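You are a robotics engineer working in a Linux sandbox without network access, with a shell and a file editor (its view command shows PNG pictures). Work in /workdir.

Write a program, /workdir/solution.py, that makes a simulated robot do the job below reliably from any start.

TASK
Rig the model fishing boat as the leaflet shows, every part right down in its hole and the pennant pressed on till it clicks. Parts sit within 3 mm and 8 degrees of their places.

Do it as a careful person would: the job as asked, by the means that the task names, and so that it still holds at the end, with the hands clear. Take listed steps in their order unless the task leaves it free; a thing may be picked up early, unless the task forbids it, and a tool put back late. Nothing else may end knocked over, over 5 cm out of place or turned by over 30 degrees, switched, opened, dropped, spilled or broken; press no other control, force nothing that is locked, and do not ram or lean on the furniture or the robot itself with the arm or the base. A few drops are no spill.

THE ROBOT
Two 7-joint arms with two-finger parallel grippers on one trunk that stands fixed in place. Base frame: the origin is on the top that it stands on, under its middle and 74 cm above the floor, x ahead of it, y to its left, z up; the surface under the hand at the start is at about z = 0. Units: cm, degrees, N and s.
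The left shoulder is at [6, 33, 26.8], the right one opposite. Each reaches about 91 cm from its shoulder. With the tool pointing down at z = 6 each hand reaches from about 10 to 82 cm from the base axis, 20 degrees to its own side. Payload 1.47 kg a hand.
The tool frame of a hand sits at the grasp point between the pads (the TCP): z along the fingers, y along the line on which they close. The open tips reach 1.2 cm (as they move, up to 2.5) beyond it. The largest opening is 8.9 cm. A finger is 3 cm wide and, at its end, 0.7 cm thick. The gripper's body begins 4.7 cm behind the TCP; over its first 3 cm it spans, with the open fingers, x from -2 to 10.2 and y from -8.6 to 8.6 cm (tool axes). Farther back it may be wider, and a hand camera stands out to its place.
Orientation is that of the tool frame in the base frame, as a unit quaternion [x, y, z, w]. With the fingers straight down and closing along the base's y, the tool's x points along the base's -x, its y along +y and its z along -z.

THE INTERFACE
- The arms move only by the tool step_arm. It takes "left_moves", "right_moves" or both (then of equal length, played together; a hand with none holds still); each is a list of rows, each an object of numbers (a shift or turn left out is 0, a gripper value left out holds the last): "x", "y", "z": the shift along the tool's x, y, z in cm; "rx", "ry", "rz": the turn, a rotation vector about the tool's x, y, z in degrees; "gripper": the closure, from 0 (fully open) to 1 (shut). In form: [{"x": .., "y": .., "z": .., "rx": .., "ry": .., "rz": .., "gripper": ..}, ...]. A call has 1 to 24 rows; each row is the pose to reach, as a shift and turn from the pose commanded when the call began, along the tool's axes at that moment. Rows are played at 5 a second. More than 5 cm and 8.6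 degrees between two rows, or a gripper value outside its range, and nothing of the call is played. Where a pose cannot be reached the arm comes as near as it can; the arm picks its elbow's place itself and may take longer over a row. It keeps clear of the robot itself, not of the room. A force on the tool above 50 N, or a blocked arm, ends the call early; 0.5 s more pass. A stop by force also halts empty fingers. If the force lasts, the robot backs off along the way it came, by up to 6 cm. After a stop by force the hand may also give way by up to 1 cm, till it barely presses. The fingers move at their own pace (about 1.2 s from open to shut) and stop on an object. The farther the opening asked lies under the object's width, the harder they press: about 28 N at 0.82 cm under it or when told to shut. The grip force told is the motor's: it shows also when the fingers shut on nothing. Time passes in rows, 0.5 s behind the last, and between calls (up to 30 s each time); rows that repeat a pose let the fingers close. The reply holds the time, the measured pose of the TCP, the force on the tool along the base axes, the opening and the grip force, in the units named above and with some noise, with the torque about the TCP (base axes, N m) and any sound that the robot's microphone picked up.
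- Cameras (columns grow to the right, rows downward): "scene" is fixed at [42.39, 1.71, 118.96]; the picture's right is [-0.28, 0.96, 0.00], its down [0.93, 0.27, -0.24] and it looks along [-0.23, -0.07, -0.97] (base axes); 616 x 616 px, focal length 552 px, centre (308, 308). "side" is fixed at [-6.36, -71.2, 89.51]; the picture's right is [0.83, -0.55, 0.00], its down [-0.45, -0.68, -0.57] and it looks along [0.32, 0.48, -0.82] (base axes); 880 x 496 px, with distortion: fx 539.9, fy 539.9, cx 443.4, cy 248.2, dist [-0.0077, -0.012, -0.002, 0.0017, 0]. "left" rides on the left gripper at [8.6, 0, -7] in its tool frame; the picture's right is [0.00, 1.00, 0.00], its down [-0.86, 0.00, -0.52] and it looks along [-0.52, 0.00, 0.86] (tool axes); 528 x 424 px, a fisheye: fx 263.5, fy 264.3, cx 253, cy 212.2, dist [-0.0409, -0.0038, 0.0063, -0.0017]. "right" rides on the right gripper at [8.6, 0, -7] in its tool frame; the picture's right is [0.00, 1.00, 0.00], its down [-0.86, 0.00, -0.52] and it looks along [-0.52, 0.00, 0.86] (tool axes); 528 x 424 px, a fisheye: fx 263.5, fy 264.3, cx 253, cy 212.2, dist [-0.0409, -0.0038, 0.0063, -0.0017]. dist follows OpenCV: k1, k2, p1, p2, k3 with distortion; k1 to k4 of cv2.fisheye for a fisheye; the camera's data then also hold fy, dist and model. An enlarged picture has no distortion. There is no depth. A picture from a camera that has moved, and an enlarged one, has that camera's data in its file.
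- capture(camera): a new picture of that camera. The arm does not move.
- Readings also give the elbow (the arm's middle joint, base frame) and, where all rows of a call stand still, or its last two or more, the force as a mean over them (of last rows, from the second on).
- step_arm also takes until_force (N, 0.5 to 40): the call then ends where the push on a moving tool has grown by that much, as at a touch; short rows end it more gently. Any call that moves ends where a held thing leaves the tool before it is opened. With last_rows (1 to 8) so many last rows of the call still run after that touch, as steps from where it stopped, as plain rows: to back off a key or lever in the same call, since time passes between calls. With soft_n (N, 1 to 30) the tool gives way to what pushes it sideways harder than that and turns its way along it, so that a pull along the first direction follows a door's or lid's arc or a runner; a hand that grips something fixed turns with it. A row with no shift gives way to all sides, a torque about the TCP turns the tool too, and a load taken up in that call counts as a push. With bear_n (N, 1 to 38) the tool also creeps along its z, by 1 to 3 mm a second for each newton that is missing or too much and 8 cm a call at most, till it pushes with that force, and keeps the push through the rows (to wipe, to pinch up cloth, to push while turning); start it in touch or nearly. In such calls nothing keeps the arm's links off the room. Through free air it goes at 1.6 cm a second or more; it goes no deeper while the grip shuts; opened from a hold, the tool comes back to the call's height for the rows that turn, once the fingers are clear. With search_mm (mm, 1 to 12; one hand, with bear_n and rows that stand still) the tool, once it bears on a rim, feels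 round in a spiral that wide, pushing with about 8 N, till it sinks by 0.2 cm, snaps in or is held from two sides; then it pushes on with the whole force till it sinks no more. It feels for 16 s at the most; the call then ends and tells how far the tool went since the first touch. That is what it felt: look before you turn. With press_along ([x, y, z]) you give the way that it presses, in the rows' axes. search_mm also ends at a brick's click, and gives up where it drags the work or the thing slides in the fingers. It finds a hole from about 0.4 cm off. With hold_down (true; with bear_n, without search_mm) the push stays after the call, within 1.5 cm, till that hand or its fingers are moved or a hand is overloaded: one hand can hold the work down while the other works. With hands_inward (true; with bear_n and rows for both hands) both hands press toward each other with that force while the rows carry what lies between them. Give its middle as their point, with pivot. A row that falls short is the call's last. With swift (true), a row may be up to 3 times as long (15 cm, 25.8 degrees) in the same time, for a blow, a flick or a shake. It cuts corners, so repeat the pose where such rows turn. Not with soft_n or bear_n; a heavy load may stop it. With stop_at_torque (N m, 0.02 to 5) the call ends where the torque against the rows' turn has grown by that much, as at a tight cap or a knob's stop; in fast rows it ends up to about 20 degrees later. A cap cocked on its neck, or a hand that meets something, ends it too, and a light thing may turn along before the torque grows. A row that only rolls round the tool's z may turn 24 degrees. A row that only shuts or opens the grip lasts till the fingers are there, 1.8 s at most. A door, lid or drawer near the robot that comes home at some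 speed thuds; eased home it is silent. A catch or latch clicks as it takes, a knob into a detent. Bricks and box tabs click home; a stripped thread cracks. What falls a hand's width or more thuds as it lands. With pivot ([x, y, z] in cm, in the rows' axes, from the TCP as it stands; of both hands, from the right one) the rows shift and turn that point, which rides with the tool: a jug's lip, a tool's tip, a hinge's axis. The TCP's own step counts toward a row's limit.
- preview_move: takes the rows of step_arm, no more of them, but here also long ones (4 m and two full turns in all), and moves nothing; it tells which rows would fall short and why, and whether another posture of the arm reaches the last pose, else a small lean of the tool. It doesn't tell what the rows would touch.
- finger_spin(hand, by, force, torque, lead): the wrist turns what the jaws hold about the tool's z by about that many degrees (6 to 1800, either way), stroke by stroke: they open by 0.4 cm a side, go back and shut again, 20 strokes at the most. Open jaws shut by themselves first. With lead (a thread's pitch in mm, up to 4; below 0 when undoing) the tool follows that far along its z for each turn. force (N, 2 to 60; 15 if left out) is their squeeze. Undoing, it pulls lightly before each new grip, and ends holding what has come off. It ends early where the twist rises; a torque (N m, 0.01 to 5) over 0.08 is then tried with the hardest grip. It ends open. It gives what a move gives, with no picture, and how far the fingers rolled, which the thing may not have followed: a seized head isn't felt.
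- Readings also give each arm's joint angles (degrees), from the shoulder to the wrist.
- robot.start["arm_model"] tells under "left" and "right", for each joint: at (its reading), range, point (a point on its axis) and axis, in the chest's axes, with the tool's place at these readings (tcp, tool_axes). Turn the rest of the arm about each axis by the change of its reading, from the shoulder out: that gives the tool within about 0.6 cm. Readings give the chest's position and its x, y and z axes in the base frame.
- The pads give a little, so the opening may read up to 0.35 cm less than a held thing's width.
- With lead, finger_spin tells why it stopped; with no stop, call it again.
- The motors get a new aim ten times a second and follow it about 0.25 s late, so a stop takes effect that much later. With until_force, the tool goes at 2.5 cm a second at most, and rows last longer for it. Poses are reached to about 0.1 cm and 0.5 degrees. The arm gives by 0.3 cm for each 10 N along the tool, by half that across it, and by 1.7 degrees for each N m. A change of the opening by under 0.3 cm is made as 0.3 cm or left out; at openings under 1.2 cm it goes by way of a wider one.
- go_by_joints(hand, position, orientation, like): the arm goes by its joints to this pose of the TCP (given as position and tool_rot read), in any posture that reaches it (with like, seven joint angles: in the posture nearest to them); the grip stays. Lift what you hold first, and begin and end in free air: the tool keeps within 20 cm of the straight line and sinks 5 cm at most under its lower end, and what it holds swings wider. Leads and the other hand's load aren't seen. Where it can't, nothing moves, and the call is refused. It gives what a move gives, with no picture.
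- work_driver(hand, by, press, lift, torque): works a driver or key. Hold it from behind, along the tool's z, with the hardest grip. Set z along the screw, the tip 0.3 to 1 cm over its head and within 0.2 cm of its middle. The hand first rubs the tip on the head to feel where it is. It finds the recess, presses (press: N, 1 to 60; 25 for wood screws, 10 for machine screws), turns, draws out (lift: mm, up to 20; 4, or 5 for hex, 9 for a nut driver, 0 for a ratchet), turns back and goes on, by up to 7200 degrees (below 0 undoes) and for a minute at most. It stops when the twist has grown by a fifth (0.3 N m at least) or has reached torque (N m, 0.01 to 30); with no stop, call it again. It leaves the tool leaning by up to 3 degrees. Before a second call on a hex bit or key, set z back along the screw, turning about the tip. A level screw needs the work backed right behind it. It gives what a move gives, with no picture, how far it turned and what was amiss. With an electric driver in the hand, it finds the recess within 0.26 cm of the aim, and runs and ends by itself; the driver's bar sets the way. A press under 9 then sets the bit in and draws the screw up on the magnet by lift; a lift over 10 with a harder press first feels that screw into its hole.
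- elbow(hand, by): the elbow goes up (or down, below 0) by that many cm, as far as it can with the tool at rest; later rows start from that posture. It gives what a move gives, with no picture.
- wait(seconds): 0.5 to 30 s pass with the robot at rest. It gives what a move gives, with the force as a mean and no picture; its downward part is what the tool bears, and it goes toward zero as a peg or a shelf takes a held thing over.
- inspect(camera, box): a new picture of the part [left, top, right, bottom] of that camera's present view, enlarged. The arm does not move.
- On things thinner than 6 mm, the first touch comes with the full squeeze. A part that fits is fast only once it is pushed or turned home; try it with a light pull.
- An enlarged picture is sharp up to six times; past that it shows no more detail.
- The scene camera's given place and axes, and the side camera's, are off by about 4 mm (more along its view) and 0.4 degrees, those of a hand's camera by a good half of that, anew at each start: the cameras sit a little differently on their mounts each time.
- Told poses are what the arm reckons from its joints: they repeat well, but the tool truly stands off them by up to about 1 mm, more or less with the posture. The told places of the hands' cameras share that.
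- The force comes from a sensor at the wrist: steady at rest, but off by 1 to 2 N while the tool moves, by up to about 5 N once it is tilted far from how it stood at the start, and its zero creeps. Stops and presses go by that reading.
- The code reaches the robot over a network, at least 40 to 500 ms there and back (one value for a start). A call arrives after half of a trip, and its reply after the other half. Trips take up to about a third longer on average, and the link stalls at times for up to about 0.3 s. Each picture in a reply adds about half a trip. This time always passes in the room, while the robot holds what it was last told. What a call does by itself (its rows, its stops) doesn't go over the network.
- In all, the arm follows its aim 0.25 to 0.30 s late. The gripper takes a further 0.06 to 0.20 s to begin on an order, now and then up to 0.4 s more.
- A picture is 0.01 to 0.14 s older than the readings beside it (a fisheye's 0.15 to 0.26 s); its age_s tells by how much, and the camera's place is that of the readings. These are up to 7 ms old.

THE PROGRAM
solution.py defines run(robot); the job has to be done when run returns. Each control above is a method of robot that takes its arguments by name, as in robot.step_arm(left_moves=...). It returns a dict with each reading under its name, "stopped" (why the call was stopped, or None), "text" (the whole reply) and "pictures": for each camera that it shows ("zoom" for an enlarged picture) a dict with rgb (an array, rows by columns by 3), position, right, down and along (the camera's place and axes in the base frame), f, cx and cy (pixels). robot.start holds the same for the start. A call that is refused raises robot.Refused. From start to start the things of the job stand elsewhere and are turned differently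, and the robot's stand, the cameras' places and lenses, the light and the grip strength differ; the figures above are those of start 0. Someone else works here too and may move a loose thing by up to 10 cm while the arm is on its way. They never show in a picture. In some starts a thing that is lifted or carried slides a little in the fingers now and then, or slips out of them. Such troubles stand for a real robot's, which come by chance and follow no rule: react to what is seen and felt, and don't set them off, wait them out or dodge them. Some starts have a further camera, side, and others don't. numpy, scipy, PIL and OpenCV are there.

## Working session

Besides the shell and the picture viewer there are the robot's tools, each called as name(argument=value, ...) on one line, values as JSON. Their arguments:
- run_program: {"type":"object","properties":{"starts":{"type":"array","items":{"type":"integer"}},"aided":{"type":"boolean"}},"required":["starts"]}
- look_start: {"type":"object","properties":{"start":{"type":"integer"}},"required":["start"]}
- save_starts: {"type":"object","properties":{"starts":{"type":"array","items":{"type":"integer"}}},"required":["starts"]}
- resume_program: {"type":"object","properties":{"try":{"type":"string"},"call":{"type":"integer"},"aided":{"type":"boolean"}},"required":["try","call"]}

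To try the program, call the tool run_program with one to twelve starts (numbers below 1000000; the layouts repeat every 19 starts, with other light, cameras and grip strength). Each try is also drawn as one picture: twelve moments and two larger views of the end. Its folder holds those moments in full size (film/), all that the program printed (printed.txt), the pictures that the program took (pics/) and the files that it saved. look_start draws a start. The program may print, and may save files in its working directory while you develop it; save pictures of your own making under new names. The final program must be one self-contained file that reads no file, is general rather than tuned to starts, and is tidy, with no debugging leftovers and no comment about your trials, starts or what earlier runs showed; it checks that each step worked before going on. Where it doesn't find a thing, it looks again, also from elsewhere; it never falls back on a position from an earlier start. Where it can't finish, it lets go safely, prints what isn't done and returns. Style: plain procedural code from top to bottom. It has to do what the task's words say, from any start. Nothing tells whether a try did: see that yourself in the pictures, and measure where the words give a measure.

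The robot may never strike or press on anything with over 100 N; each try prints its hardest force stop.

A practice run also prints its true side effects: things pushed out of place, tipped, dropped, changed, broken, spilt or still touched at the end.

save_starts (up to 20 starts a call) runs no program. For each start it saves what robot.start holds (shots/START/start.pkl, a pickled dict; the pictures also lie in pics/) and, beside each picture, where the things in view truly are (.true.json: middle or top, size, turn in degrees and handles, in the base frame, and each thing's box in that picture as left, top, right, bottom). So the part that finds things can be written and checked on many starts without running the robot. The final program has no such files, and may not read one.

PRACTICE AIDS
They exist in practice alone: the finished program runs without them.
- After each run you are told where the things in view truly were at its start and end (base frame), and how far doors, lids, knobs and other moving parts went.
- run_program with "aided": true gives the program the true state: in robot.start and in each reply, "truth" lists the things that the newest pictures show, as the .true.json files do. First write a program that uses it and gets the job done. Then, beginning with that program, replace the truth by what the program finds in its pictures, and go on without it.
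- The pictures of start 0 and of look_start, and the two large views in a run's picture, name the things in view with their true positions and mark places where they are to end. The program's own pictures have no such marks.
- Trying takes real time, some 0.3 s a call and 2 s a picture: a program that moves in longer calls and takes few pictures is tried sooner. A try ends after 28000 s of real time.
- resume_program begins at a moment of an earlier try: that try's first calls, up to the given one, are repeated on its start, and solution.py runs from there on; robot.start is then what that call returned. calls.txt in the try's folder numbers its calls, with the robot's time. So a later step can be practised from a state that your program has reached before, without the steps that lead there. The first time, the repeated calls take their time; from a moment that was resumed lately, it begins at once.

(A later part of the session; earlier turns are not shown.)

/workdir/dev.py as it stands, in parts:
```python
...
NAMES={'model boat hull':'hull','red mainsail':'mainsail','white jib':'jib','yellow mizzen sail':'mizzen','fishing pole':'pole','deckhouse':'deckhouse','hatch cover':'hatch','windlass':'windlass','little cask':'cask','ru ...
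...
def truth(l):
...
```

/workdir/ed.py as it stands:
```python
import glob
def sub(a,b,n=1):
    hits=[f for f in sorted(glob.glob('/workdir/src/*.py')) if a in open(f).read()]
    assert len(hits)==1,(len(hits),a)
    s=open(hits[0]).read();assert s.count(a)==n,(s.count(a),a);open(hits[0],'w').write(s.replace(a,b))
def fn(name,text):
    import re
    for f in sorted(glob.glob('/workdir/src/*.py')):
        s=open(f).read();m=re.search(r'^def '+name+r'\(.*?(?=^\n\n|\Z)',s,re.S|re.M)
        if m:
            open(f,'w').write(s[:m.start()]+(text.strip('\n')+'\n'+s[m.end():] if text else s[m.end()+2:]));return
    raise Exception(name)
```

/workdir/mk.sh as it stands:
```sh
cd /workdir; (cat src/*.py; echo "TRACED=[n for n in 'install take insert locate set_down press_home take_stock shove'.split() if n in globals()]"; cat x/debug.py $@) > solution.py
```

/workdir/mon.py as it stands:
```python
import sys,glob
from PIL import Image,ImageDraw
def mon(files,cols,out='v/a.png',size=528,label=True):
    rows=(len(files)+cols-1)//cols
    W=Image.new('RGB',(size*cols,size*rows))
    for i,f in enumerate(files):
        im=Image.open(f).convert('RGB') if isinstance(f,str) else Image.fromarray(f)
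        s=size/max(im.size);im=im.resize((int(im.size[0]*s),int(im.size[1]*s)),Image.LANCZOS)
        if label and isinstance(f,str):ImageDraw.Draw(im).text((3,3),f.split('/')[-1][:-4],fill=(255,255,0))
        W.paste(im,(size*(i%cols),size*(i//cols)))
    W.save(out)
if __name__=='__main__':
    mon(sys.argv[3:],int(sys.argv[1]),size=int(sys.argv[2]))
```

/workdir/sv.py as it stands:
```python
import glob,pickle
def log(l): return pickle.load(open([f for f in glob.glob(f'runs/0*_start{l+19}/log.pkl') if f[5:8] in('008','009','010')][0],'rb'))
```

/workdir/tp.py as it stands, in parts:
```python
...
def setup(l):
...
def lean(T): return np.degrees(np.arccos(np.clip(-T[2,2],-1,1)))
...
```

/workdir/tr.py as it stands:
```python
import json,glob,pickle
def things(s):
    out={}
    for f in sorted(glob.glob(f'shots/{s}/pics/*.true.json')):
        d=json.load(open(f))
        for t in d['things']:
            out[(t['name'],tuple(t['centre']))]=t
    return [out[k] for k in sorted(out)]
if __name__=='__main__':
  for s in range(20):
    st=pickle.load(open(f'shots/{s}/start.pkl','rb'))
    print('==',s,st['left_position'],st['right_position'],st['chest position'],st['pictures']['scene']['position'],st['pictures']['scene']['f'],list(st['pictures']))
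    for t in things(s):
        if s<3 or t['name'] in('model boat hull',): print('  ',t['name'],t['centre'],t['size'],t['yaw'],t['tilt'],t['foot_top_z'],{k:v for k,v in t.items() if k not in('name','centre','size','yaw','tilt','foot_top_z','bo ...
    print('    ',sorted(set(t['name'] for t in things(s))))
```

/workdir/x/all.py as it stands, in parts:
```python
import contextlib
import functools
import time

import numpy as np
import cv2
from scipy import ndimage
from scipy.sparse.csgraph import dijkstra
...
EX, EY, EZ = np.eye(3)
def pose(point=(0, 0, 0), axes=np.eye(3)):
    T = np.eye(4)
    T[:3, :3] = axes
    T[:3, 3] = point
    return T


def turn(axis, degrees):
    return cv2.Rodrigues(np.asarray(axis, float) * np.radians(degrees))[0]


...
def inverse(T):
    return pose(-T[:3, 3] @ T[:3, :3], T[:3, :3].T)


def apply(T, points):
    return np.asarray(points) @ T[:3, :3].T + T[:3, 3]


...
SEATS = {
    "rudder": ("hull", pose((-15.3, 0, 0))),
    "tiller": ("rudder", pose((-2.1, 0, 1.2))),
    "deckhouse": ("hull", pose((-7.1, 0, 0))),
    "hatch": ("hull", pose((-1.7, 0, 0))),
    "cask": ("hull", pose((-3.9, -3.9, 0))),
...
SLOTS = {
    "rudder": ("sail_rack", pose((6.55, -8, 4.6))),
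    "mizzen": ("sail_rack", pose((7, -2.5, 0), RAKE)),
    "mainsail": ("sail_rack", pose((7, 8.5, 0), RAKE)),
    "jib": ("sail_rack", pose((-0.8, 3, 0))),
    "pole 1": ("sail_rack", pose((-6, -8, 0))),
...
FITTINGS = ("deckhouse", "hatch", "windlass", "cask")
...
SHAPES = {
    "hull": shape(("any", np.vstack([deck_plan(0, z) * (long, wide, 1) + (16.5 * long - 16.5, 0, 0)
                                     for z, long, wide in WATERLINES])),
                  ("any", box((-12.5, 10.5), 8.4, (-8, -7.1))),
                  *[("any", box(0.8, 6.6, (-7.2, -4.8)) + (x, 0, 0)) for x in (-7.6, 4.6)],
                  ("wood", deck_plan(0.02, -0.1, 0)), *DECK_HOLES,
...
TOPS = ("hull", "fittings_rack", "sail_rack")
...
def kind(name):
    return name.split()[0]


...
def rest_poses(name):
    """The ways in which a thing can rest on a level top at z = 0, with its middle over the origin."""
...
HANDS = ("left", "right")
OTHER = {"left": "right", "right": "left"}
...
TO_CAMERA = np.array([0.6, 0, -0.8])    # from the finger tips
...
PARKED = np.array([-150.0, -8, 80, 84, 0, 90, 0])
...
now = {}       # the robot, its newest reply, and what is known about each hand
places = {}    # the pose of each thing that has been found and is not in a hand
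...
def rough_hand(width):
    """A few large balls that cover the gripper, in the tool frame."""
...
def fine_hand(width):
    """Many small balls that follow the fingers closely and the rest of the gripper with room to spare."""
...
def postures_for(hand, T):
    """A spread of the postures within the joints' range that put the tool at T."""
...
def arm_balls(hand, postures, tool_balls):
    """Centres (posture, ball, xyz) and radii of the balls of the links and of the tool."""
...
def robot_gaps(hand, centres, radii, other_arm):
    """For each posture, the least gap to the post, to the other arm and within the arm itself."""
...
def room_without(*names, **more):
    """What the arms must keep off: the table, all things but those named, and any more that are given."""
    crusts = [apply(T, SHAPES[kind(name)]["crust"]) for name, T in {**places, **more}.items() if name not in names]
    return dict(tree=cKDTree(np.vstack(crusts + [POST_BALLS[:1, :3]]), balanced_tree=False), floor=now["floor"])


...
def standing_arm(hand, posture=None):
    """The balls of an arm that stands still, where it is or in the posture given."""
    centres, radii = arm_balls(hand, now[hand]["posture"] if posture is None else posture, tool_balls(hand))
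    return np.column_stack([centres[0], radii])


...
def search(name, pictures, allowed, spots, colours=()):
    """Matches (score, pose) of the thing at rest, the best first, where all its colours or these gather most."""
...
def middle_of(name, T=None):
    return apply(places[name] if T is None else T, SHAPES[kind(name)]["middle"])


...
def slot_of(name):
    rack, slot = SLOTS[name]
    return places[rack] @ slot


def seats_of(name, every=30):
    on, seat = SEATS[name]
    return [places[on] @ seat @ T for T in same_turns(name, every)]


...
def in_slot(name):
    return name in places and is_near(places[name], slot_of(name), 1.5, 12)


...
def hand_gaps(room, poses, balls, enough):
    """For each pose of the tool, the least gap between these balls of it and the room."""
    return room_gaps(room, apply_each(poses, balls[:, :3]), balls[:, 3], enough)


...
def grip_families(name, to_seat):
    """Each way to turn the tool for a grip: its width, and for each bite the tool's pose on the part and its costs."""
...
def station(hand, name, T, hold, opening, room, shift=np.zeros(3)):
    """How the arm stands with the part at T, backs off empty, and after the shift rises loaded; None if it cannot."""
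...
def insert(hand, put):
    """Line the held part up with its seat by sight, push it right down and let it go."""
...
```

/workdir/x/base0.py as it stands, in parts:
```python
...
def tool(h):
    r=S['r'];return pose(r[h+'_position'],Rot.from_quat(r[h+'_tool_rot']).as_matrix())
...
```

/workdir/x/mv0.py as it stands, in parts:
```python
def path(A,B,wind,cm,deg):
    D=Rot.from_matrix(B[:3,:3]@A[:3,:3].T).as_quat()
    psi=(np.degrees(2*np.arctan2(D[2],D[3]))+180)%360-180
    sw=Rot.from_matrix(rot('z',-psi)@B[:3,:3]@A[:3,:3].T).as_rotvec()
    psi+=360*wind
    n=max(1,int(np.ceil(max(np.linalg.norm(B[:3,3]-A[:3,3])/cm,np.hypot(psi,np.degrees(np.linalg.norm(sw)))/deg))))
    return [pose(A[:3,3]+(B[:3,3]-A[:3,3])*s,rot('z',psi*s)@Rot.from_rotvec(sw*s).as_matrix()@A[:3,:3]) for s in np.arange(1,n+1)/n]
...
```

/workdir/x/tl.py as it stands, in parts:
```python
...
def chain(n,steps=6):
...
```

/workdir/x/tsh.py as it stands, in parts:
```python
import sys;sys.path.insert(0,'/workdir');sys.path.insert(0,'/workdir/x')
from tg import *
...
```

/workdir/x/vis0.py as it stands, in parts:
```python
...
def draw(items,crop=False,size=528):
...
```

View /workdir/v/a.png

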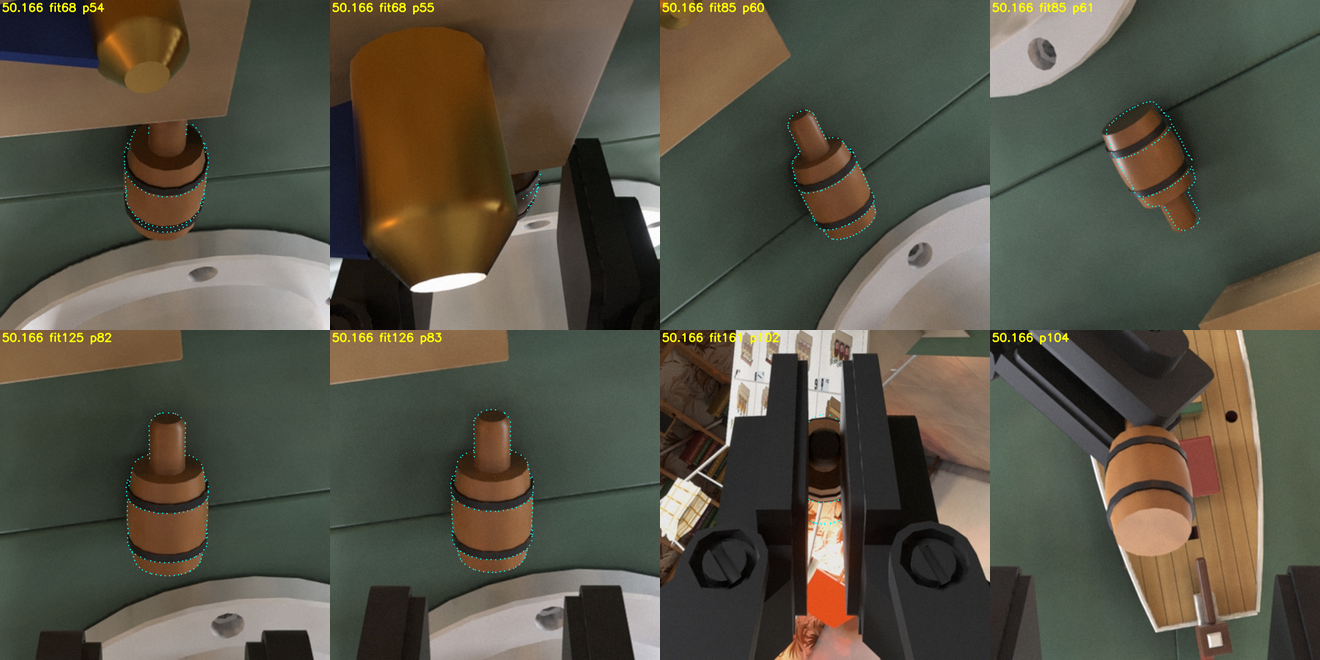

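```bash
cd /workdir && cat tp.py; echo ------; cat sim.py; echo -----; cat ss.sh two.sh; echo ----
```

```text
from dev import *
import sys
def setup(l):
    begin(Fake(l));places.update(pickle.load(open(f'x/places{l}.pkl','rb')));now['floor']=0
    tr=truth(l)
    for n,z in zip(TOPS,(8,2.4,2.4)):places[n]=pose(np.r_[places[n][:2,3],z],turn(EZ,np.degrees(np.arctan2(places[n][1,0],places[n][0,0]))))
    places.update({n:places[r]@T for n,(r,T) in SLOTS.items() if n not in FITTINGS})
    for n in FITTINGS:
        if n in tr: places[n]=tr[n]
    for k,r,c,n in((14,'023_start52',433,'cask'),(5,'023_start43',110,'deckhouse')):
        if l==k: places[n]=pickle.load(open(f'x/lying{l}.pkl','rb'))
def lean(T): return np.degrees(np.arccos(np.clip(-T[2,2],-1,1)))
if __name__=='__main__':
  sys.path.insert(0,'x');from tl import chain;import re
  for l in eval(sys.argv[1]):
    setup(l);s=f'L{l}';T0=time.time()
    for n,(on,seat) in SEATS.items():
        c=chain(n);m=re.fullmatch(r' \[. ([\d.]+) [^]]*\] ok',c)
        if not m or float(m[1])>2.6:s+=f' | {n[:4]}{c}'
        places[n]=places[on]@seat
    print(s,f'{time.time()-T0:.0f}s',flush=True)
------
"""offline stand-in robot: python3 sim.py LAYOUT [drop=name,..] [move=name,..] [slide=name] [seed=n] [only=a,b] [quick=1]"""
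import sys,os,pickle,glob,time as _t
os.environ['OMP_NUM_THREADS']='1'
import dev
from dev import np,cv2,Rotation,ConvexHull,pose,turn,apply,inverse,shifted,EZ,EY,EX,SHAPES,SEATS,SLOTS,kind,COLOURS,CAMERA,tip_reach,HANDS,unit,turn_angle
cv2.setNumThreads(1);np.seterr(divide='ignore')
MESH={}
def rgb_of(c):
    if c=='any':return np.array([70.,75,90])
    a,b,m=COLOURS[c][0];g=4.7+m-(a+b)/3;return np.exp([g+a,g,g+b])-8
def mesh(k):
    if k not in MESH:
        o=[]
        for c,P in SHAPES[k]['solids']:
            for e in np.unique(np.round(ConvexHull(P).equations,4),axis=0):
                o.append((rgb_of(c),P[abs(P@e[:3]+e[3])<6e-3],e))
        MESH[k]=o
    return MESH[k]
def render(things,C,f,cx,cy,rng):
    S=1056;f*=2;cx*=2;cy*=2;im=np.empty((S,S,3),np.float32);im[:]=rgb_of('table');zb=np.full((S,S),1e9,np.float32)
    U=((np.arange(S)+.5-cx)/f).astype(np.float32);V=((np.arange(S)+.5-cy)/f).astype(np.float32)
    for n,T in things.items():
        if n=='clutter':continue
        M=inverse(C)@T;eye=inverse(M)[:3,3]
        for col,P,e in mesh(kind(n)):
            if e[:3]@eye+e[3]<=0 or len(P)<3:continue
            Q=apply(M,P)
            if Q[:,2].min()<1:continue
            u=Q[:,:2]/Q[:,2:]*f+(cx-.5,cy-.5);lo=np.floor(u.min(0)).clip(0,S).astype(int);hi=(np.ceil(u.max(0))+1).clip(0,S).astype(int)
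            if (hi<=lo).any():continue
            m=np.zeros((hi[1]-lo[1],hi[0]-lo[0]),np.uint8);cv2.fillConvexPoly(m,cv2.convexHull(np.int32((u-lo)*16)),1,shift=4)
            N=M[:3,:3]@e[:3];z=(np.float32(N@Q[0])/(np.float32(N[0])*U[None,lo[0]:hi[0]]+np.float32(N[1])*V[lo[1]:hi[1],None]+np.float32(N[2]))).clip(Q[:,2].min(),Q[:,2].max())
            w=np.s_[lo[1]:hi[1],lo[0]:hi[0]];m=(m>0)&(z<zb[w]);zb[w][m]=z[m];im[w][m]=col*(.85+.17*(T[:3,:3]@e[:3])@(.3,.2,.93))
    im=cv2.GaussianBlur(cv2.resize(im,(528,528),interpolation=cv2.INTER_AREA),(0,0),.8)
    return np.uint8((im+rng.normal(size=(528,528,1))*1.5).clip(0,255))
class Sim:
    class Refused(Exception):pass
    def __init__(s,l,o):
        import tp
        s.o=o;s.rng=np.random.default_rng(int(o.get('seed',[0])[0])*100+l);tp.setup(l);s.W=dict(dev.places);s.W.update(dev.truth(l))
        s.start=dev.Fake(l).start;s.q={h:np.array(s.start[h+'_joint angles']) for h in HANDS};s.w={h:8.87 for h in HANDS};s.held=None;s.n=0;s.bumps=set()
        s.T={h:dev.tool_at(h,s.q[h]) for h in HANDS};s.start.update(s.reply());s.rest=set()
    def world(s):
        W=dict(s.W)
        if s.held:W[s.held[1]]=s.T[s.held[0]]@s.held[2]
        return W
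    def reply(s,stopped=None,text=''):
        s.n+=1;r=dict(stopped=stopped,text=text,clock=s.n,**({'heard':'snap'} if 'snap' in text else {}))
        for h in HANDS:r.update({h+'_position':s.T[h][:3,3].round(2).tolist(),h+'_tool_rot':Rotation.from_matrix(s.T[h][:3,:3]).as_quat().round(4).tolist(),h+'_joint angles':s.q[h].round(1).tolist(),h+'_grip_width':round(s.w[h],2),h+'_wrist_force':[0,0,0],h+'_ft_torque':[0,0,0]})
        return r
    def check(s,h,fine=True):
        B=dev.fine_hand(s.w[h]);C=apply(s.T[h],B[:,:3]);R=np.where(B[:,3]>1,B[:,3]-.4,B[:,3]-.05)
        if s.held and s.held[0]==h:
            P=apply(s.T[h]@s.held[2],SHAPES[kind(s.held[1])]['crust'][::2]);C=np.vstack([C,P]);R=np.r_[R,np.full(len(P),-.12)]
        if (C[:,2]-R).min()<0:s.bump(h,'table')
        o=dev.OTHER[h];W={**(s.world() if s.held and s.held[0]==o else s.W),**{f'finger {a}':s.T[o]@pose(axes=turn(EZ,a))@pose((0,s.w[o]/2,tip_reach(s.w[o])-.1)) for a in(0,180)}}
        for n,T in W.items():
            b=SHAPES[kind(n)];Q=apply(inverse(T),C);k=np.linalg.norm(Q-b['middle'],axis=1)<b['radius']+R
            if n in dev.TOPS or (s.held and n==SEATS[s.held[1]][0]):k&=R>0
            if k.any():
                d=np.maximum.reduceat(Q[k]@b['planes'][:,:3].T+b['planes'][:,3],b['first_plane'],axis=1).min(1)
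                d=np.where(d>0,np.maximum(d,dev.room_of(n)['tree'].query(Q[k])[0]-.1),d)
                if (d<R[k]-.03).any():s.bump(h,n)
    def bump(s,h,n):
        if (n,s.n) not in s.bumps:print('  !!BUMP',h,n,'holding',s.held and s.held[1])
        s.bumps.add((n,s.n))
    def scatter(s,n,T,rests,reach):
        b=SHAPES[kind(n)];tree=dev.cKDTree(np.vstack([apply(A,SHAPES[kind(k)]['crust'])[:,:2] for k,A in s.W.items() if k!=n and not(n=='hull' and k in s.rest)]))
        for i in range(3000):
            d=np.r_[s.rng.uniform(-1,1,2)*(reach+i/100*bool(rests)),0]
            A=pose(apply(T,b['middle'])*(1,1,0)+d,turn(EZ,s.rng.uniform(0,360)))@rests[s.rng.integers(len(rests))] if rests else shifted(T,d)@pose(axes=turn(EZ,s.rng.normal()*8))
            if tree.query(apply(A,b['crust'])[:,:2])[0].min()>.8 and apply(A,b['middle'])[0]>8:
                for k in [n]+(list(s.rest) if n=='hull' else []):s.W[k]=A@inverse(T)@s.W.get(k,T)
                print('  !!PUT',n,A[:3,3],A[2,:3]);return
    def trouble(s,k,n):
        if kind(n) in s.o.get(k,[]):s.o[k].remove(kind(n));return True
    def go_by_joints(s,hand,position,orientation,like):
        q0=s.q[hand]
        for t in np.linspace(0,1,12):s.q[hand]=q0+(np.array(like)-q0)*t;s.T[hand]=dev.tool_at(hand,s.q[hand]);s.check(hand)
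        for n in list(s.W):
            if np.linalg.norm(s.W[n][:3,3]-position)<16 and (n!='hull' or len(s.rest)>2) and s.trouble('move',n):s.scatter(n,s.W[n],None if n=='hull' else [T for T in dev.rest_poses(n) if T[2,2]>.9] or dev.rest_poses(n),7)
        if s.held and s.held[0]==hand:
            n=s.held[1]
            if s.trouble('slide',n):
                P=pose((0,0,1.5));d=s.T[hand][2,:3]*(-.35,0,-.35);s.held[2]=P@pose(d,turn(EY,s.rng.normal()*5))@inverse(P)@s.held[2];print('  !!SLID')
            elif s.trouble('drop',n):
                T=s.world()[n];s.held=None;s.w[hand]=0.;s.scatter(n,T,dev.rest_poses(n),8);return s.reply('stopped: the held thing left the tool')
        return s.reply()
    def grip(s,h,w):
        if s.held and s.held[0]==h:
            if w>s.w[h]:
                n=s.held[1];T=s.W[n]=s.world()[n];s.held=None;on,seat=SEATS[n];off=inverse(s.W[on]@seat)@T
                if np.linalg.norm(off[:3,3])<1:s.rest.add(n);s.W[n]=pose((s.W[on]@seat)[:3,3],T[:3,:3])
            return
        for n,T in s.world().items():
            if n in SEATS and w<s.w[h]:
                Q=apply(inverse(s.T[h])@T,np.vstack([SHAPES[kind(n)]['dots'],SHAPES[kind(n)]['corners']]));Q=Q[(abs(Q[:,0])<1.5)&(Q[:,2]>-1.2)&(Q[:,2]<2.5)&(abs(Q[:,1])<s.w[h]/2)]
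                if len(Q) and np.ptp(Q[:,1])>w:
                    s.w[h]=np.ptp(Q[:,1]);s.held=[h,n,shifted(inverse(s.T[h])@s.W.pop(n,T),-EY*(Q[:,1].max()+Q[:,1].min())/2)];s.rest.discard(n);return
        s.w[h]=w
    def step_arm(s,left_moves=None,right_moves=None,**k):
        h='left' if left_moves else 'right';T0=s.T[h];rows=left_moves or right_moves;assert len(rows)<=24
        for r in rows:
            T=T0@pose([r.get(a,0) for a in 'xyz'],turn([r.get('r'+a,0) for a in 'xyz'],1))
            if np.linalg.norm(T[:3,3]-s.T[h][:3,3])>5 or turn_angle(inverse(T)@s.T[h])>8.6:raise s.Refused('row too long')
            q=dev.follow(h,s.q[h],[T])
            if q is None:print('  !!SHORT');return s.reply(text='short')
            s.q[h]=q[0];down=T[2,3]<s.T[h][2,3];s.T[h]=T
            if s.held and s.held[0]==h and down:
                n=s.held[1];A=s.world()[n];on,seat=SEATS[n];off=(inverse(s.W[on]@seat)@A)[:3,3]
                low=off[2]-(np.hypot(*off[:2])>.13)*dev.STROKES[kind(n)] if np.hypot(*off[:2])<2 else apply(A,SHAPES[kind(n)]['corners'])[:,2].min()
                if low<0:s.T[h]=shifted(T,-low*EZ);return s.reply('stopped: the force on the tool changed by as much as was asked')
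            if not s.held and down and s.w[h]<.1:
                o=apply(inverse(s.W['pennant'])@T,(0,0,2.53))
                if np.hypot(*o[:2])<.7 and 0<o[2]<1.9:s.T[h]=shifted(T,(1.9-o[2])*EZ);return s.reply('force' if k else None,'heard: snap'*(not k and s.rng.random()<.3))
            s.check(h)
            if 'gripper' in r:s.grip(h,8.87*(1-r['gripper']))
        return s.reply()
    def wait(s,seconds):return s.reply()
    def inspect(s,camera,box):
        L=s.start['pictures'][camera];K=np.array([[L['f'],0,L['cx']],[0,L['fy'],L['cy']],[0,0,1]]);l,t,r,b=box;assert 0<=l<r and 0<=t<b
        P=cv2.fisheye.undistortPoints(np.array([[(x,y) for x in(l,(l+r)/2,r) for y in(t,(t+b)/2,b)]],float),K,np.array(L['dist']))[0]
        f=528/np.ptp(P,axis=0).max();c=264-f*(P.min(0)+P.max(0))/2;T=s.T[camera];C=T@CAMERA;F=pose((0,s.w[camera]/2,tip_reach(s.w[camera])))
        rgb=render({**s.world(),**{f'finger {h} {a}':s.T[h]@pose(axes=turn(EZ,a))@pose((0,s.w[h]/2,tip_reach(s.w[h])-.1)) for h in HANDS for a in(0,180)},'palm':s.T[dev.OTHER[camera]]},C@pose((.1,-.15,.3)),f,*c,s.rng)
        return dict(s.reply(),pictures=dict(zoom=dict(rgb=rgb,position=C[:3,3],right=C[:3,0],down=C[:3,1],along=C[:3,2],f=f,cx=c[0],cy=c[1])))
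if __name__=='__main__':
    l=int(sys.argv[1]);o={a.split('=')[0]:a.split('=')[1].split(',') for a in sys.argv[2:]}
    R=Sim(l,o);G={'__name__':'sol'};exec(compile(open('solution.py').read(),'/workdir/solution.py','exec'),G);_t.sleep=lambda x:0
    os.makedirs(f'runs/sim{l}',exist_ok=True);P0=dict(R.W)
    if 'only' in o:
        first=list(map(kind,SEATS)).index(o['only'][0]);inst=G['install'];done=list(SEATS)[:first]
        for n in done:R.W[n]=P0[n]=R.W[SEATS[n][0]]@SEATS[n][1];R.rest.add(n)
        G['install']=lambda n:inst(n) if kind(n) in o['only'] else None
        ov=G['overview'];G['overview']=lambda *a:ov(*a) if G['places'] else [];G['final_check']=lambda:[]
        def stock():G['places'].update(P0);G['now']['floor']=0;G['now']['seated'].update({n:np.eye(4) for n in done})
        G['take_stock']=stock
    os.chdir(f'runs/sim{l}');G['run'](R)
    print('RESULT',l,'missing',[n for n in SEATS if n not in R.rest and ('only' not in o or kind(n) in o['only'])],'bumps',len(R.bumps),'calls',R.n)
-----
# ss.sh "args1" "args2" : two offline sims, short report
i=0; for a in "$@"; do i=$((i+1)); timeout 560 python3 sim.py $a > /tmp/s$i.txt 2>&1 & done; wait
i=0; for a in "$@"; do i=$((i+1)); echo "== $a"; grep -i 'trouble\|RESULT\|!!\|Error\|rigged\|Not done\|File' /tmp/s$i.txt | uniq -c | cut -c5-110 | head -30; done
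python3 $1 "range(0,19,2)" > v/o1.txt 2>&1 & python3 $1 "range(1,19,2)" > v/o2.txt 2>&1; wait; cat v/o1.txt v/o2.txt
----
```

```bash
cd /workdir && cat > /tmp/q.py <<'E'
import sys;sys.path.insert(0,'/workdir')
from dev import *
yaw=lambda T:round(float(np.degrees(np.arctan2(T[1,0],T[0,0]))))
for l in range(19):
    o=truth(l);th=things(l)
    b=[t for t in th if 'gift bottle' in t['name']];by=max(t['centre'][1] for t in b) if b else np.nan
    lf=[t for t in th if t['name']=='leaflet']
    f=lambda n:f"{o[n][0,3]:.0f},{o[n][1,3]-by:.0f},{yaw(o[n])}"
    fit=' '.join(f"{t['name'][:1]}{t['centre'][0]:.0f},{t['centre'][1]-by:.0f}{'*'+str(round(t['tilt'])) if t['tilt']>10 else ''}{'R' if t['centre'][2]>2.5 else ''}" for t in th if NAMES.get(t['name']) in FITTINGS)
    print(l,'by',by,'hull',f('hull'),'sail',f('sail_rack'),'fit',f('fittings_rack'),'leaf',[(round(t['centre'][0]),round(t['centre'][1]-by),round(t['yaw'])) for t in lf][:2],fit)
E
python3 /tmp/q.py
```

```text
0 by -54.5 hull 22,54,110 sail 35,88,-112 fit 26,22,-112 leaf [] d40,37 h44,27 l19,6 w28,6Traceback (most recent call last):
  File "/tmp/q.py", line 10, in <module>
    print(l,'by',by,'hull',f('hull'),'sail',f('sail_rack'),'fit',f('fittings_rack'),'leaf',[(round(t['centre'][0]),round(t['centre'][1]-by),round(t['yaw'])) for t in lf][:2],fit)
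                                                                                                                   ~~~~~^^^^^^^^^^^^^^^^^^^
ValueError: cannot convert float NaN to integer
```

```bash
cd /workdir && cat > /tmp/q.py <<'E'
import sys;sys.path.insert(0,'/workdir')
from tp import *
yaw=lambda T:round(float(np.degrees(np.arctan2(T[1,0],T[0,0]))))
for l in range(19):
    setup(l);o=places
    bx,by=o['clutter'][:2,3]
    f=lambda n:f"{o[n][0,3]:.0f},{o[n][1,3]-by:.0f},{yaw(o[n])}"
    def gap(n):
        others=np.vstack([apply(T,SHAPES[kind(k)]['crust'])[:,:2] for k,T in o.items() if k!=n and k!='clutter' and (k not in SLOTS or k in FITTINGS)])
        return cKDTree(others).query(apply(o[n],SHAPES[kind(n)]['crust'])[:,:2])[0].min()
    fit=' '.join(f"{n[:1]}{middle_of(n)[0]:.0f},{middle_of(n)[1]-by:.0f}{'*' if o[n][2,2]<.9 else ''}{'R' if in_slot(n) else ''}({gap(n):.1f})" for n in FITTINGS)
    print(l,f'b{bx:.0f},{by:.0f}','hull',f('hull'),f"({gap('hull'):.1f})",'sail',f('sail_rack'),'fit',f('fittings_rack'),'leaf',f('leaflet'),fit)
E
python3 /tmp/q.py; cat x/tl.py
```

```text
0 b30,-55 hull 22,55,109 (6.6) sail 35,88,-112 fit 26,22,-112 leaf 51,45,6 d40,37(6.0) h44,27(2.6) w28,6(3.0) c19,6(2.8)
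1 b31,-29 hull 30,56,16 (3.8) sail 24,87,-126 fit 38,28,-89 leaf 54,51,-1 d44,39*(0.1) h40,41(0.1) w46,17(2.9) c18,13(10.5)
2 b31,-64 hull 24,53,118 (7.1) sail 27,87,-87 fit 31,14,-83 leaf 53,53,0 d30,28(5.0) h43,35(7.8) w29,6(0.0) c47,11(3.8)
3 b31,-49 hull 16,52,-74 (4.3) sail 39,87,-89 fit 34,16,-88 leaf 49,54,-5 d43,52(3.8) h34,40(8.4) w18,23(4.2) c31,27(3.4)
4 b30,-50 hull 31,51,95 (3.3) sail 31,85,-125 fit 33,17,-86 leaf 54,51,-2 d40,30*(3.3) h50,22(3.4) w18,11(3.3) c47,7(4.1)
5 b31,-40 hull 31,44,121 (4.3) sail 29,83,-68 fit 34,16,-92 leaf 53,48,-4 d43,3*(0.0) h16,20(4.3) w48,27(2.9) c22,24(1.5)
6 b31,0 hull 23,54,-159 (6.7) sail 20,79,-86 fit 24,15,-95 leaf 46,50,-1 d27,31(5.8) h17,28(2.8) w46,5(4.9) c50,12(4.9)
7 b31,-39 hull 24,50,-147 (3.6) sail 27,85,-122 fit 31,14,-82 leaf 50,52,15 d33,28(3.6) h48,19(5.0) w25,27(3.6) c18,25(4.5)
8 b31,-29 hull 18,42,1 (5.2) sail 33,78,-77 fit 35,13,-86 leaf 51,51,-2 d18,14(4.3) h51,24(3.6) w43,37(2.1) c47,40(2.1)
9 b31,-40 hull 27,50,111 (7.6) sail 36,81,-91 fit 33,16,-90 leaf 49,55,-1 d17,26(3.7) h46,25(1.3) w38,7(0.7) c15,16(5.9)
10 b31,-19 hull 19,38,174 (2.6) sail 27,81,-64 fit 40,15,-93 leaf 54,51,0 d45,28(3.9) h17,23(6.7) w25,52(7.5) c41,38(4.9)
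11 b30,-39 hull 35,43,-61 (5.8) sail 28,84,-74 fit 34,16,-93 leaf 54,58,-1 d24,7(0.4) h16,34(8.3) w18,14(4.2) c51,16(5.7)
12 b31,-39 hull 28,49,-87 (4.2) sail 40,86,-60 fit 33,20,-99 leaf 48,41,3 d16,16(3.4) h40,43(2.3) w43,37(2.3) c17,31(6.0)
13 b31,-19 hull 23,40,-179 (3.7) sail 24,76,-52 fit 35,14,-92 leaf 54,50,2 d46,35(4.6) h18,9(4.4) w40,29(5.2) c29,26(4.0)
14 b31,-40 hull 35,52,96 (4.5) sail 26,87,-63 fit 30,15,-89 leaf 51,49,-4 d49,22(4.0) h35,27(3.5) w46,34(2.5) c17,8*(1.7)
15 b30,-29 hull 23,49,-97 (7.2) sail 38,87,-71 fit 21,15,-101 leaf 50,50,1 d44,29(1.7) h31,28(5.3) w40,44(9.8) c42,25(1.7)
16 b31,-39 hull 30,45,85 (3.1) sail 35,82,-120 fit 31,16,-86 leaf 52,43,9 d15,17(3.4) h47,6(3.4) w41,50(3.1) c45,25(3.1)
17 b31,-29 hull 18,43,172 (7.3) sail 37,74,-107 fit 38,22,-88 leaf 53,44,1 d19,7(2.8) h17,28(7.3) w15,16(5.1) c35,7(4.1)
18 b26,-45 hull 28,53,-81 (5.4) sail 33,88,-73 fit 27,16,-90 leaf 42,47,-2 d41,21(1.6) h39,10(0.2) w12,26(4.7) c13,37(7.4)
import sys;sys.path.insert(0,'/workdir')
from tp import *
def desc(p):
    H=inverse(p['pick']['hold'])
    return f" [{p['hand'][0]} {p['cost']:.1f} {lean(p['pick']['part']@H):.0f}"+(f"/{lean(p['put']['part']@H):.0f}" if p['put'] else '')+f" w{p['width']}]"
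def chain(n,steps=6):
    s='';laid=False
    for h in HANDS:now[h].update(tried=[],holds=None,hold=None)
    for i in range(steps):
        h=holder()
        if h:
            put=best_station(h,resting_places(n,[r for r in rest_poses(n) if r[2,2]>.9]))
            p=None if put else plan_pass(h,seats_of(n)) or laid and plan_pass(h,[])
            if not p:
                try:put=put or plan_rest(h)
                except Trouble:s+=' NOREST';break
                places[n]=put['part'];s+=f" down{put['part'][2,2]:.1f}";laid=True
            now[h].update(holds=None,hold=None)
            if not p:continue
        else:
            p=plan_way(n,0)
            if not p:p=plan_way(n,-.2);s+=' tight'
            if not p:
                try:h,put=plan_drag(n)
                except Trouble: return s+' NONE'
                s+=f" DRAG{put['shift'][:2].round(0)} l{lean(put['part']@inverse(put['hold'])):.0f}";places[n]=shifted(places[n],put['shift']);continue
            if p['pick']['shift'].any():s+=f" out{np.linalg.norm(p['pick']['shift']):.1f}"
            if steps<6:return s+desc(p)
            places.pop(n)
        s+=desc(p)
        if p['put']:return s+' ok'
        T=p['pick']['part']@inverse(p['pick']['hold'])
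        now[p['hand']].update(holds=n,hold=p['pick']['hold'],width=p['width'],tool=T);now[p['hand']]['tried'].append(T)
    for h in HANDS:now[h].update(tried=[],holds=None,hold=None)
    return s+' LOOP'
if __name__=='__main__':
  for n in eval(sys.argv[1]):
    setup(4)
    for m in list(SEATS)[:list(SEATS).index(n)]:places[m]=seats_of(m)[0]
    for r in rest_poses(n):
        t=time.time();spot=resting_places(n,[pose()])[0];places[n]=spot@pose(axes=turn(EZ,70))@r
        print(n,r[2,:3].round(1),chain(n),f'{time.time()-t:.0f}s',flush=True)
```

```bash
cd /workdir && sed -i 's/plan_drag/plan_shove/' x/tl.py && cat > x/syn.py <<'E'
"""invented layouts: python3 x/syn.py "range(100,200,2)" """
import sys;sys.path.insert(0,'/workdir');sys.path.insert(0,'/workdir/x')
from tl import *
import tp,re
real=tp.setup
def synth(s):
    g=np.random.default_rng(s);l=int(g.integers(19));real(l);U=g.uniform
    old=dict(places);by=old['clutter'][1,3]
    for n in [*TOPS,*SLOTS,'leaflet']:del places[n]
    def flat(n,T):return apply(T,SHAPES[kind(n)]['crust'])[::3,:2]
    def put(n,draw,gap):
        tree=cKDTree(np.vstack([flat(k,T) for k,T in places.items()]))
        for i in range(100000):
            T=draw()
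            if tree.query(flat(n,T))[0].min()>gap:places[n]=T;return
    put('leaflet',lambda:pose((U(46,54),by+U(41,58),0),turn(EZ,g.normal()*5)),1)
    put('fittings_rack',lambda:pose((U(21,40),by+13+abs(g.normal())*5,2.4),turn(EZ,-91+g.normal()*8)),2.5)
    put('sail_rack',lambda:pose((U(20,40),by+89-abs(g.normal())*6,2.4),turn(EZ,U(-128,-52))),2.5)
    places.update({n:slot_of(n) for n in SLOTS if n not in FITTINGS})
    put('hull',lambda:pose((U(16,35),by+U(38,56),8),turn(EZ,U(0,360))),2.8)
    for n in FITTINGS:
        R=rest_poses(n);up=[r for r in R if r[2,2]>.9];r=up[0] if up and g.random()>.08 else R[g.integers(len(R))]
        put(n,lambda:pose((U(12,51),by+U(5,52),0),turn(EZ,U(0,360)))@r,2.6 if r[2,2]>.9 else 1.5)
    return l
if __name__=='__main__':
  for s in eval(sys.argv[1]):
    l=synth(s);t=f'S{s}';T0=time.time()
    for n,(on,seat) in SEATS.items():
        c=chain(n);m=re.fullmatch(r' \[. ([\d.]+) [^]]*\] ok',c)
        if not m or float(m[1])>5:t+=f' | {n[:4]}{c}'
        places[n]=places[on]@seat
        for h in HANDS:now[h].update(tried=[],holds=None,hold=None)
    print(t,f'{time.time()-T0:.0f}s',flush=True)
E
(python3 x/syn.py "range(100,220,2)" > v/y1.txt 2>&1 &) ; (python3 x/syn.py "range(101,220,2)" > v/y2.txt 2>&1 &) ; sleep 420; cat v/y1.txt v/y2.txt | cut -c1-260
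```

```text
S100 13s
S102 7s
S104 6s
S106 | wind tight DRAG[ 4. 10.] l24 [r 1.8 30/30 w3] ok 15s
S108 11s
S110 | till [l 13.0 0 w0.58] down1.0 [r 12.8 1 w0.58] down1.0 [r 12.7 1 w0.58] down1.0 LOOP 13s
S112 | deck [r 4.1 0 w2.4] [l 2.7 75/15 w4] ok 11s
S114 7s
S116 | hatc [r 9.5 60 w3.6] down1.0 [r 1.1 0/0 w4] ok | cask [r 8.1 0 w0.8] [l 2.3 15/15 w1.87] ok 28s
S118 7s
S120 7s
S122 | wind [l 4.7 11 w0.7] [r 1.6 0/0 w3] ok 11s
S124 7s
S126 7s
S128 8s
S130 | hatc tight DRAG[ -0. -12.] l31 [r 1.6 15/15 w4] ok 14s
S132 5s
S134 7s
S136 7s
S138 | cask [l 4.8 15 w0.8] [r 2.8 25/60 w1.87] ok 22s
S140 6s
S142 | deck tight [r 3.3 15/15 w3.6] ok | cask [l 5.4 0 w0.8] [r 1.7 15/15 w1.87] ok 13s
S144 9s
S146 6s
S148 | rudd [l 5.2 45/45 w1.2] ok 13s
S150 9s
S152 4s
S154 8s
S156 6s
S158 6s
S160 7s
S162 7s
S164 9s
S166 9s
S168 7s
S170 5s
S172 5s
S174 6s
S176 7s
S178 | hatc [r 7.8 15 w3.6] down1.0 [r 1.1 0/0 w4] ok | wind [r 7.4 20 w1.2] down0.6 [l 3.3 10/45 w1.2] ok 15s
S180 | hatc [r 9.9 30 w3.6] down1.0 [l 1.1 0/0 w4] ok 10s
S182 | cask [l 6.4 30 w0.8] [r 2.2 15/0 w1.87] ok 15s
S184 7s
S186 7s
S101 | wind [r 5.4 19 w0.7] [l 1.6 30/0 w1.2] ok 16s
S103 9s
S105 6s
S107 | hatc [r 5.4 0/0 w3.6] ok 11s
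S109 6s
S111 8s
S113 9s
S115 7s
S117 6s
S119 9s
S121 7s
S123 6s
S125 6s
S127 6s
S129 9s
S131 6s
S133 | hatc [r 7.3 30 w3.6] down0.4 [r 6.8 7 w3.6] [l 3.2 15 w3.2] [r 3.8 19 w3.6] [l 2.9 0 w3.2] LOOP 59s
S135 | hatc [l 5.2 30/60 w4] ok 7s
S137 7s
S139 8s
S141 | wind tight DRAG[ 5. 12.] l19 [r 0.9 0/0 w1.2] ok 9s
S143 | rudd [l 10.0 30 w3.4] down1.0 [l 7.7 60 w3.06] [r 5.0 0 w3.4] [l 1.7 23 w0.5] [r 3.6 15 w1.2] LOOP | till [r 6.7 0 w0.58] NOREST LOOP | cask [l 4.6 0 w0.8] [r 3.0 30/60 w1.87] ok 100s
S145 8s
S147 7s
S149 6s
S151 6s
S153 | wind [r 4.9 11 w0.7] [l 1.0 0/0 w1.2] ok 7s
S155 6s
S157 9s
S159 8s
S161 5s
S163 8s
```

```bash
cd /workdir && sleep 200; cat v/y1.txt v/y2.txt | grep -E "LOOP|NONE|NOREST|Error" | cut -c1-200; cat > x/synv.py <<'E'
import sys;sys.path.insert(0,'/workdir');sys.path.insert(0,'/workdir/x')
from syn import *
ims=[]
for s in eval(sys.argv[1]):
    synth(s) if s>18 else real(s)
    im=np.full((420,640,3),255,np.uint8);by=places['clutter'][1,3]
    for n,T in places.items():
        P=apply(T,SHAPES[kind(n)]['crust']);P=P[np.argsort(P[:,2])]
        for p in P:cv2.circle(im,(int((p[1]-by+8)*6),int((p[0]+5)*6)),1,(int(min(255,p[2]*12)),100*(n in SEATS),150-100*(n in SEATS)),-1)
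    p=seats_of('rudder')[0][:3,3];cv2.circle(im,(int((p[1]-by+8)*6),int((p[0]+5)*6)),5,(0,255,0),-1)
    for n in FITTINGS:p=middle_of(n);cv2.putText(im,n[0],(int((p[1]-by+10)*6),int((p[0]+5)*6)),0,.6,(0,0,0),2)
    cv2.putText(im,str(s),(500,400),0,1,(0,0,0),2);ims.append(im)
while len(ims)%2:ims.append(ims[0]*0)
cv2.imwrite('v/a.png',np.vstack([np.hstack(ims[i:i+2]) for i in range(0,len(ims),2)])[...,::-1])
E
python3 x/synv.py "[110,143,133,106]"
```

```text
S110 | till [l 13.0 0 w0.58] down1.0 [r 12.8 1 w0.58] down1.0 [r 12.7 1 w0.58] down1.0 LOOP 13s
S133 | hatc [r 7.3 30 w3.6] down0.4 [r 6.8 7 w3.6] [l 3.2 15 w3.2] [r 3.8 19 w3.6] [l 2.9 0 w3.2] LOOP 59s
S143 | rudd [l 10.0 30 w3.4] down1.0 [l 7.7 60 w3.06] [r 5.0 0 w3.4] [l 1.7 23 w0.5] [r 3.6 15 w1.2] LOOP | till [r 6.7 0 w0.58] NOREST LOOP | cask [l 4.6 0 w0.8] [r 3.0 30/60 w1.87] ok 100s
```

View /workdir/v/a.png

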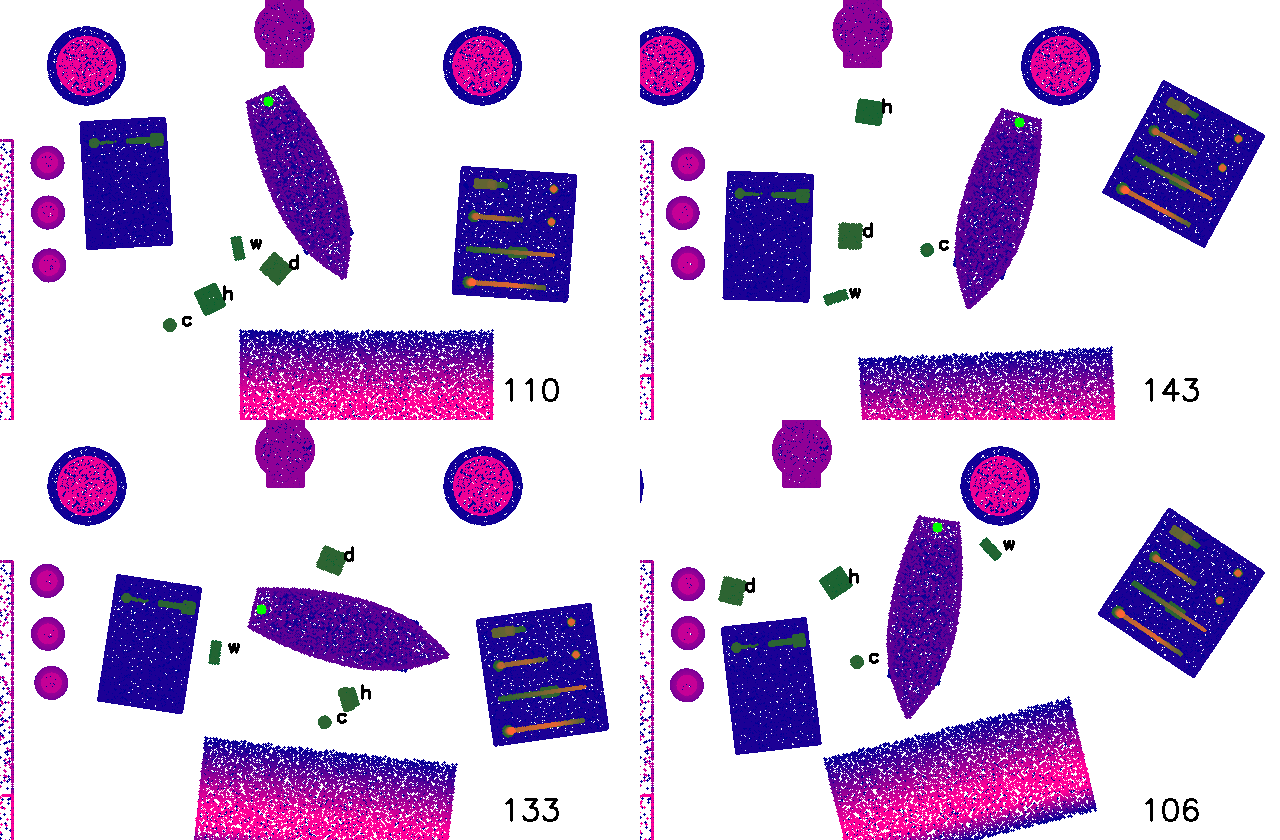

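```bash
cd /workdir && cat > /tmp/q.py <<'E'
import sys;sys.path.insert(0,'/workdir');sys.path.insert(0,'/workdir/x')
from syn import *
def upto(s,name):
    synth(s)
    for n,(on,seat) in SEATS.items():
        if n==name:break
        places[n]=places[on]@seat
upto(133,'hatch');print(chain('hatch',20))
for s,n in((110,'tiller'),(143,'rudder'),(143,'tiller')):
    upto(s,n);room=room_without(n);T=seats_of(n)[0]
    rows=[]
    for f in grip_families(n,True):
        A=T[:3,:3]@f['axes'];bite=np.unravel_index(f['costs'].argmin(),f['costs'].shape)[1];tool=T@f['poses'][bite]
        slant=np.degrees(np.arccos(A[2]@TO_CAMERA))
        if lean(tool)>80 or slant>80:continue
        g=hand_gaps(room,tool[None],fine_hand(f['width']+.9),1)[0]
        o=[]
        for h in HANDS:
            P=postures_for(h,tool)
            if not len(P):o.append(None);continue
            c,r=arm_balls(h,P,rough_hand(f['width']+.9));st=station(h,n,T,inverse(f['poses'][bite]),f['width']+.9,room)
            o.append((round(float(robot_gaps(h,c,r,standing_arm(OTHER[h],PARKED)).max()),1),st and round(float(st['cost']),1)))
        print(s,n,f['width'],'z',A[:,2].round(1),'x',A[:,0].round(1),'slant',round(slant),'gap',round(g,2),o) if g>0 else 0
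E
python3 /tmp/q.py
```

```text
 [r 7.3 30 w3.6] down0.4 [r 6.8 7 w3.6] [l 3.2 15 w3.2] [r 3.8 19 w3.6] [l 2.9 0 w3.2] [r 4.1 15 w4] down1.0 [r 1.6 0/0 w4] ok
110 tiller 1.8 z [ 0.2  0.1 -1. ] x [-0.9 -0.4 -0.3] slant 52 gap 0.53 [(0.4, None), (0.4, None)]
110 tiller 1.8 z [ 0.  0. -1.] x [-0.9 -0.4 -0. ] slant 37 gap 0.36 [(0.7, None), (0.7, None)]
110 tiller 1.8 z [-0.2 -0.1 -1. ] x [-0.9 -0.4  0.3] slant 22 gap 0.03 [(0.7, None), (0.7, None)]
110 tiller 1.8 z [-0.5 -0.2 -0.9] x [-0.8 -0.3  0.5] slant 7 gap 0.09 [(0.6, None), (0.6, None)]
110 tiller 1.8 z [-0.7 -0.3 -0.7] x [-0.7 -0.3  0.7] slant 8 gap 0.44 [(0.6, None), (0.6, None)]
110 tiller 1.8 z [-0.8 -0.3 -0.5] x [-0.5 -0.2  0.9] slant 23 gap 0.61 [(0.5, None), (0.5, None)]
110 tiller 1.8 z [-0.5 -0.2 -0.9] x [ 0.8  0.3 -0.5] slant 67 gap 0.09 [(0.6, None), (0.6, None)]
110 tiller 1.8 z [-0.2 -0.1 -1. ] x [ 0.9  0.4 -0.3] slant 52 gap 0.03 [(0.7, None), (0.7, None)]
110 tiller 1.8 z [-0. -0. -1.] x [ 0.9  0.4 -0. ] slant 37 gap 0.36 [(0.7, None), (0.7, None)]
110 tiller 1.8 z [ 0.2  0.1 -1. ] x [0.9 0.4 0.3] slant 22 gap 0.53 [(0.4, None), (0.4, None)]
143 tiller 1.8 z [-0.5  0.1 -0.9] x [-0.8  0.2  0.5] slant 7 gap 0.09 [(-0.1, None), (-0.1, None)]
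143 tiller 1.8 z [-0.7  0.2 -0.7] x [-0.7  0.2  0.7] slant 8 gap 0.44 [(1.9, 1.4), (1.9, None)]
143 tiller 1.8 z [-0.8  0.2 -0.5] x [-0.5  0.1  0.9] slant 23 gap 0.61 [(1.9, 1.5), (1.9, 1.1)]
143 tiller 1.8 z [-0.5  0.1 -0.9] x [ 0.8 -0.2 -0.5] slant 67 gap 0.09 [(2.0, 1.1), (2.0, 1.0)]
143 tiller 1.8 z [-0.2  0.1 -1. ] x [ 0.9 -0.3 -0.3] slant 52 gap 0.03 [(1.3, None), (1.3, None)]
```

```bash
cd /workdir && cat > /tmp/e.py <<'E'
import sys;sys.path.insert(0,'/workdir')
from ed import *
sub('''import contextlib
import functools
import time

import numpy as np
import cv2
''','''"""Rig the model fishing boat in the leaflet's order.

The hand cameras find the hull, the racks and the loose parts by matching the kit's shapes to their pictures.
For each part a hand, a grip and a free way are planned; the part is measured in the fingers, lined up with its
seat by sight, pushed down by feel and then looked at again. The pennant is pressed on until it is heard to click.
A part that slides, drops or has been moved is searched for and taken anew.
"""

import contextlib
import functools
import time

import cv2
import numpy as np
''')
E
python3 /tmp/e.py; cat src/*.py > /tmp/all.py; python3 - <<'E'
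import ast,re,collections
src=open('/tmp/all.py').read();t=ast.parse(src)
loads=collections.Counter(n.id for n in ast.walk(t) if isinstance(n,ast.Name) and isinstance(n.ctx,ast.Load))
for n in t.body:
    names=[n.name] if isinstance(n,(ast.FunctionDef,ast.ClassDef)) else [m.id for m in ast.walk(n) if isinstance(m,ast.Name) and isinstance(m.ctx,ast.Store)] if isinstance(n,ast.Assign) else [(a.asname or a.name) for a in n.names] if isinstance(n,(ast.Import,ast.ImportFrom)) else []
    for x in names:
        if not loads[x]:print('unused',x)
for f in ast.walk(t):
    if isinstance(f,ast.FunctionDef):
        L={m.id for m in ast.walk(f) if isinstance(m,ast.Name) and isinstance(m.ctx,ast.Load)}
        S={m.id for m in ast.walk(f) if isinstance(m,ast.Name) and isinstance(m.ctx,ast.Store)}|{a.arg for a in f.args.args}
        if S-L-{'_'}:print(f.name,S-L-{'_'})
keys=collections.Counter(re.findall(r'\["(\w+)"\]|\.get\("(\w+)"',src))
used={a or b for a,b in keys}
for f in ast.walk(t):
    if isinstance(f,ast.Call) and (getattr(f.func,'id','')=='dict' or getattr(f.func,'attr','')=='update'):
        for k in f.keywords:
            if k.arg and k.arg not in used:print('key',k.arg)
print([l for l in src.split('\n') if re.search(r'#.*\b(start|run|trial|tried|test|debug|earlier)\b',l)])
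print(re.findall(r'\n{4,}',src).__len__(),[i for i,l in enumerate(src.split('\n')) if len(l)>120 or l.endswith(' ')])
E
sh mk.sh
```

```text
unused run
['# Where a part is tried in turn, toward the camera and across that way, from where its seat is seen.']
0 []
```

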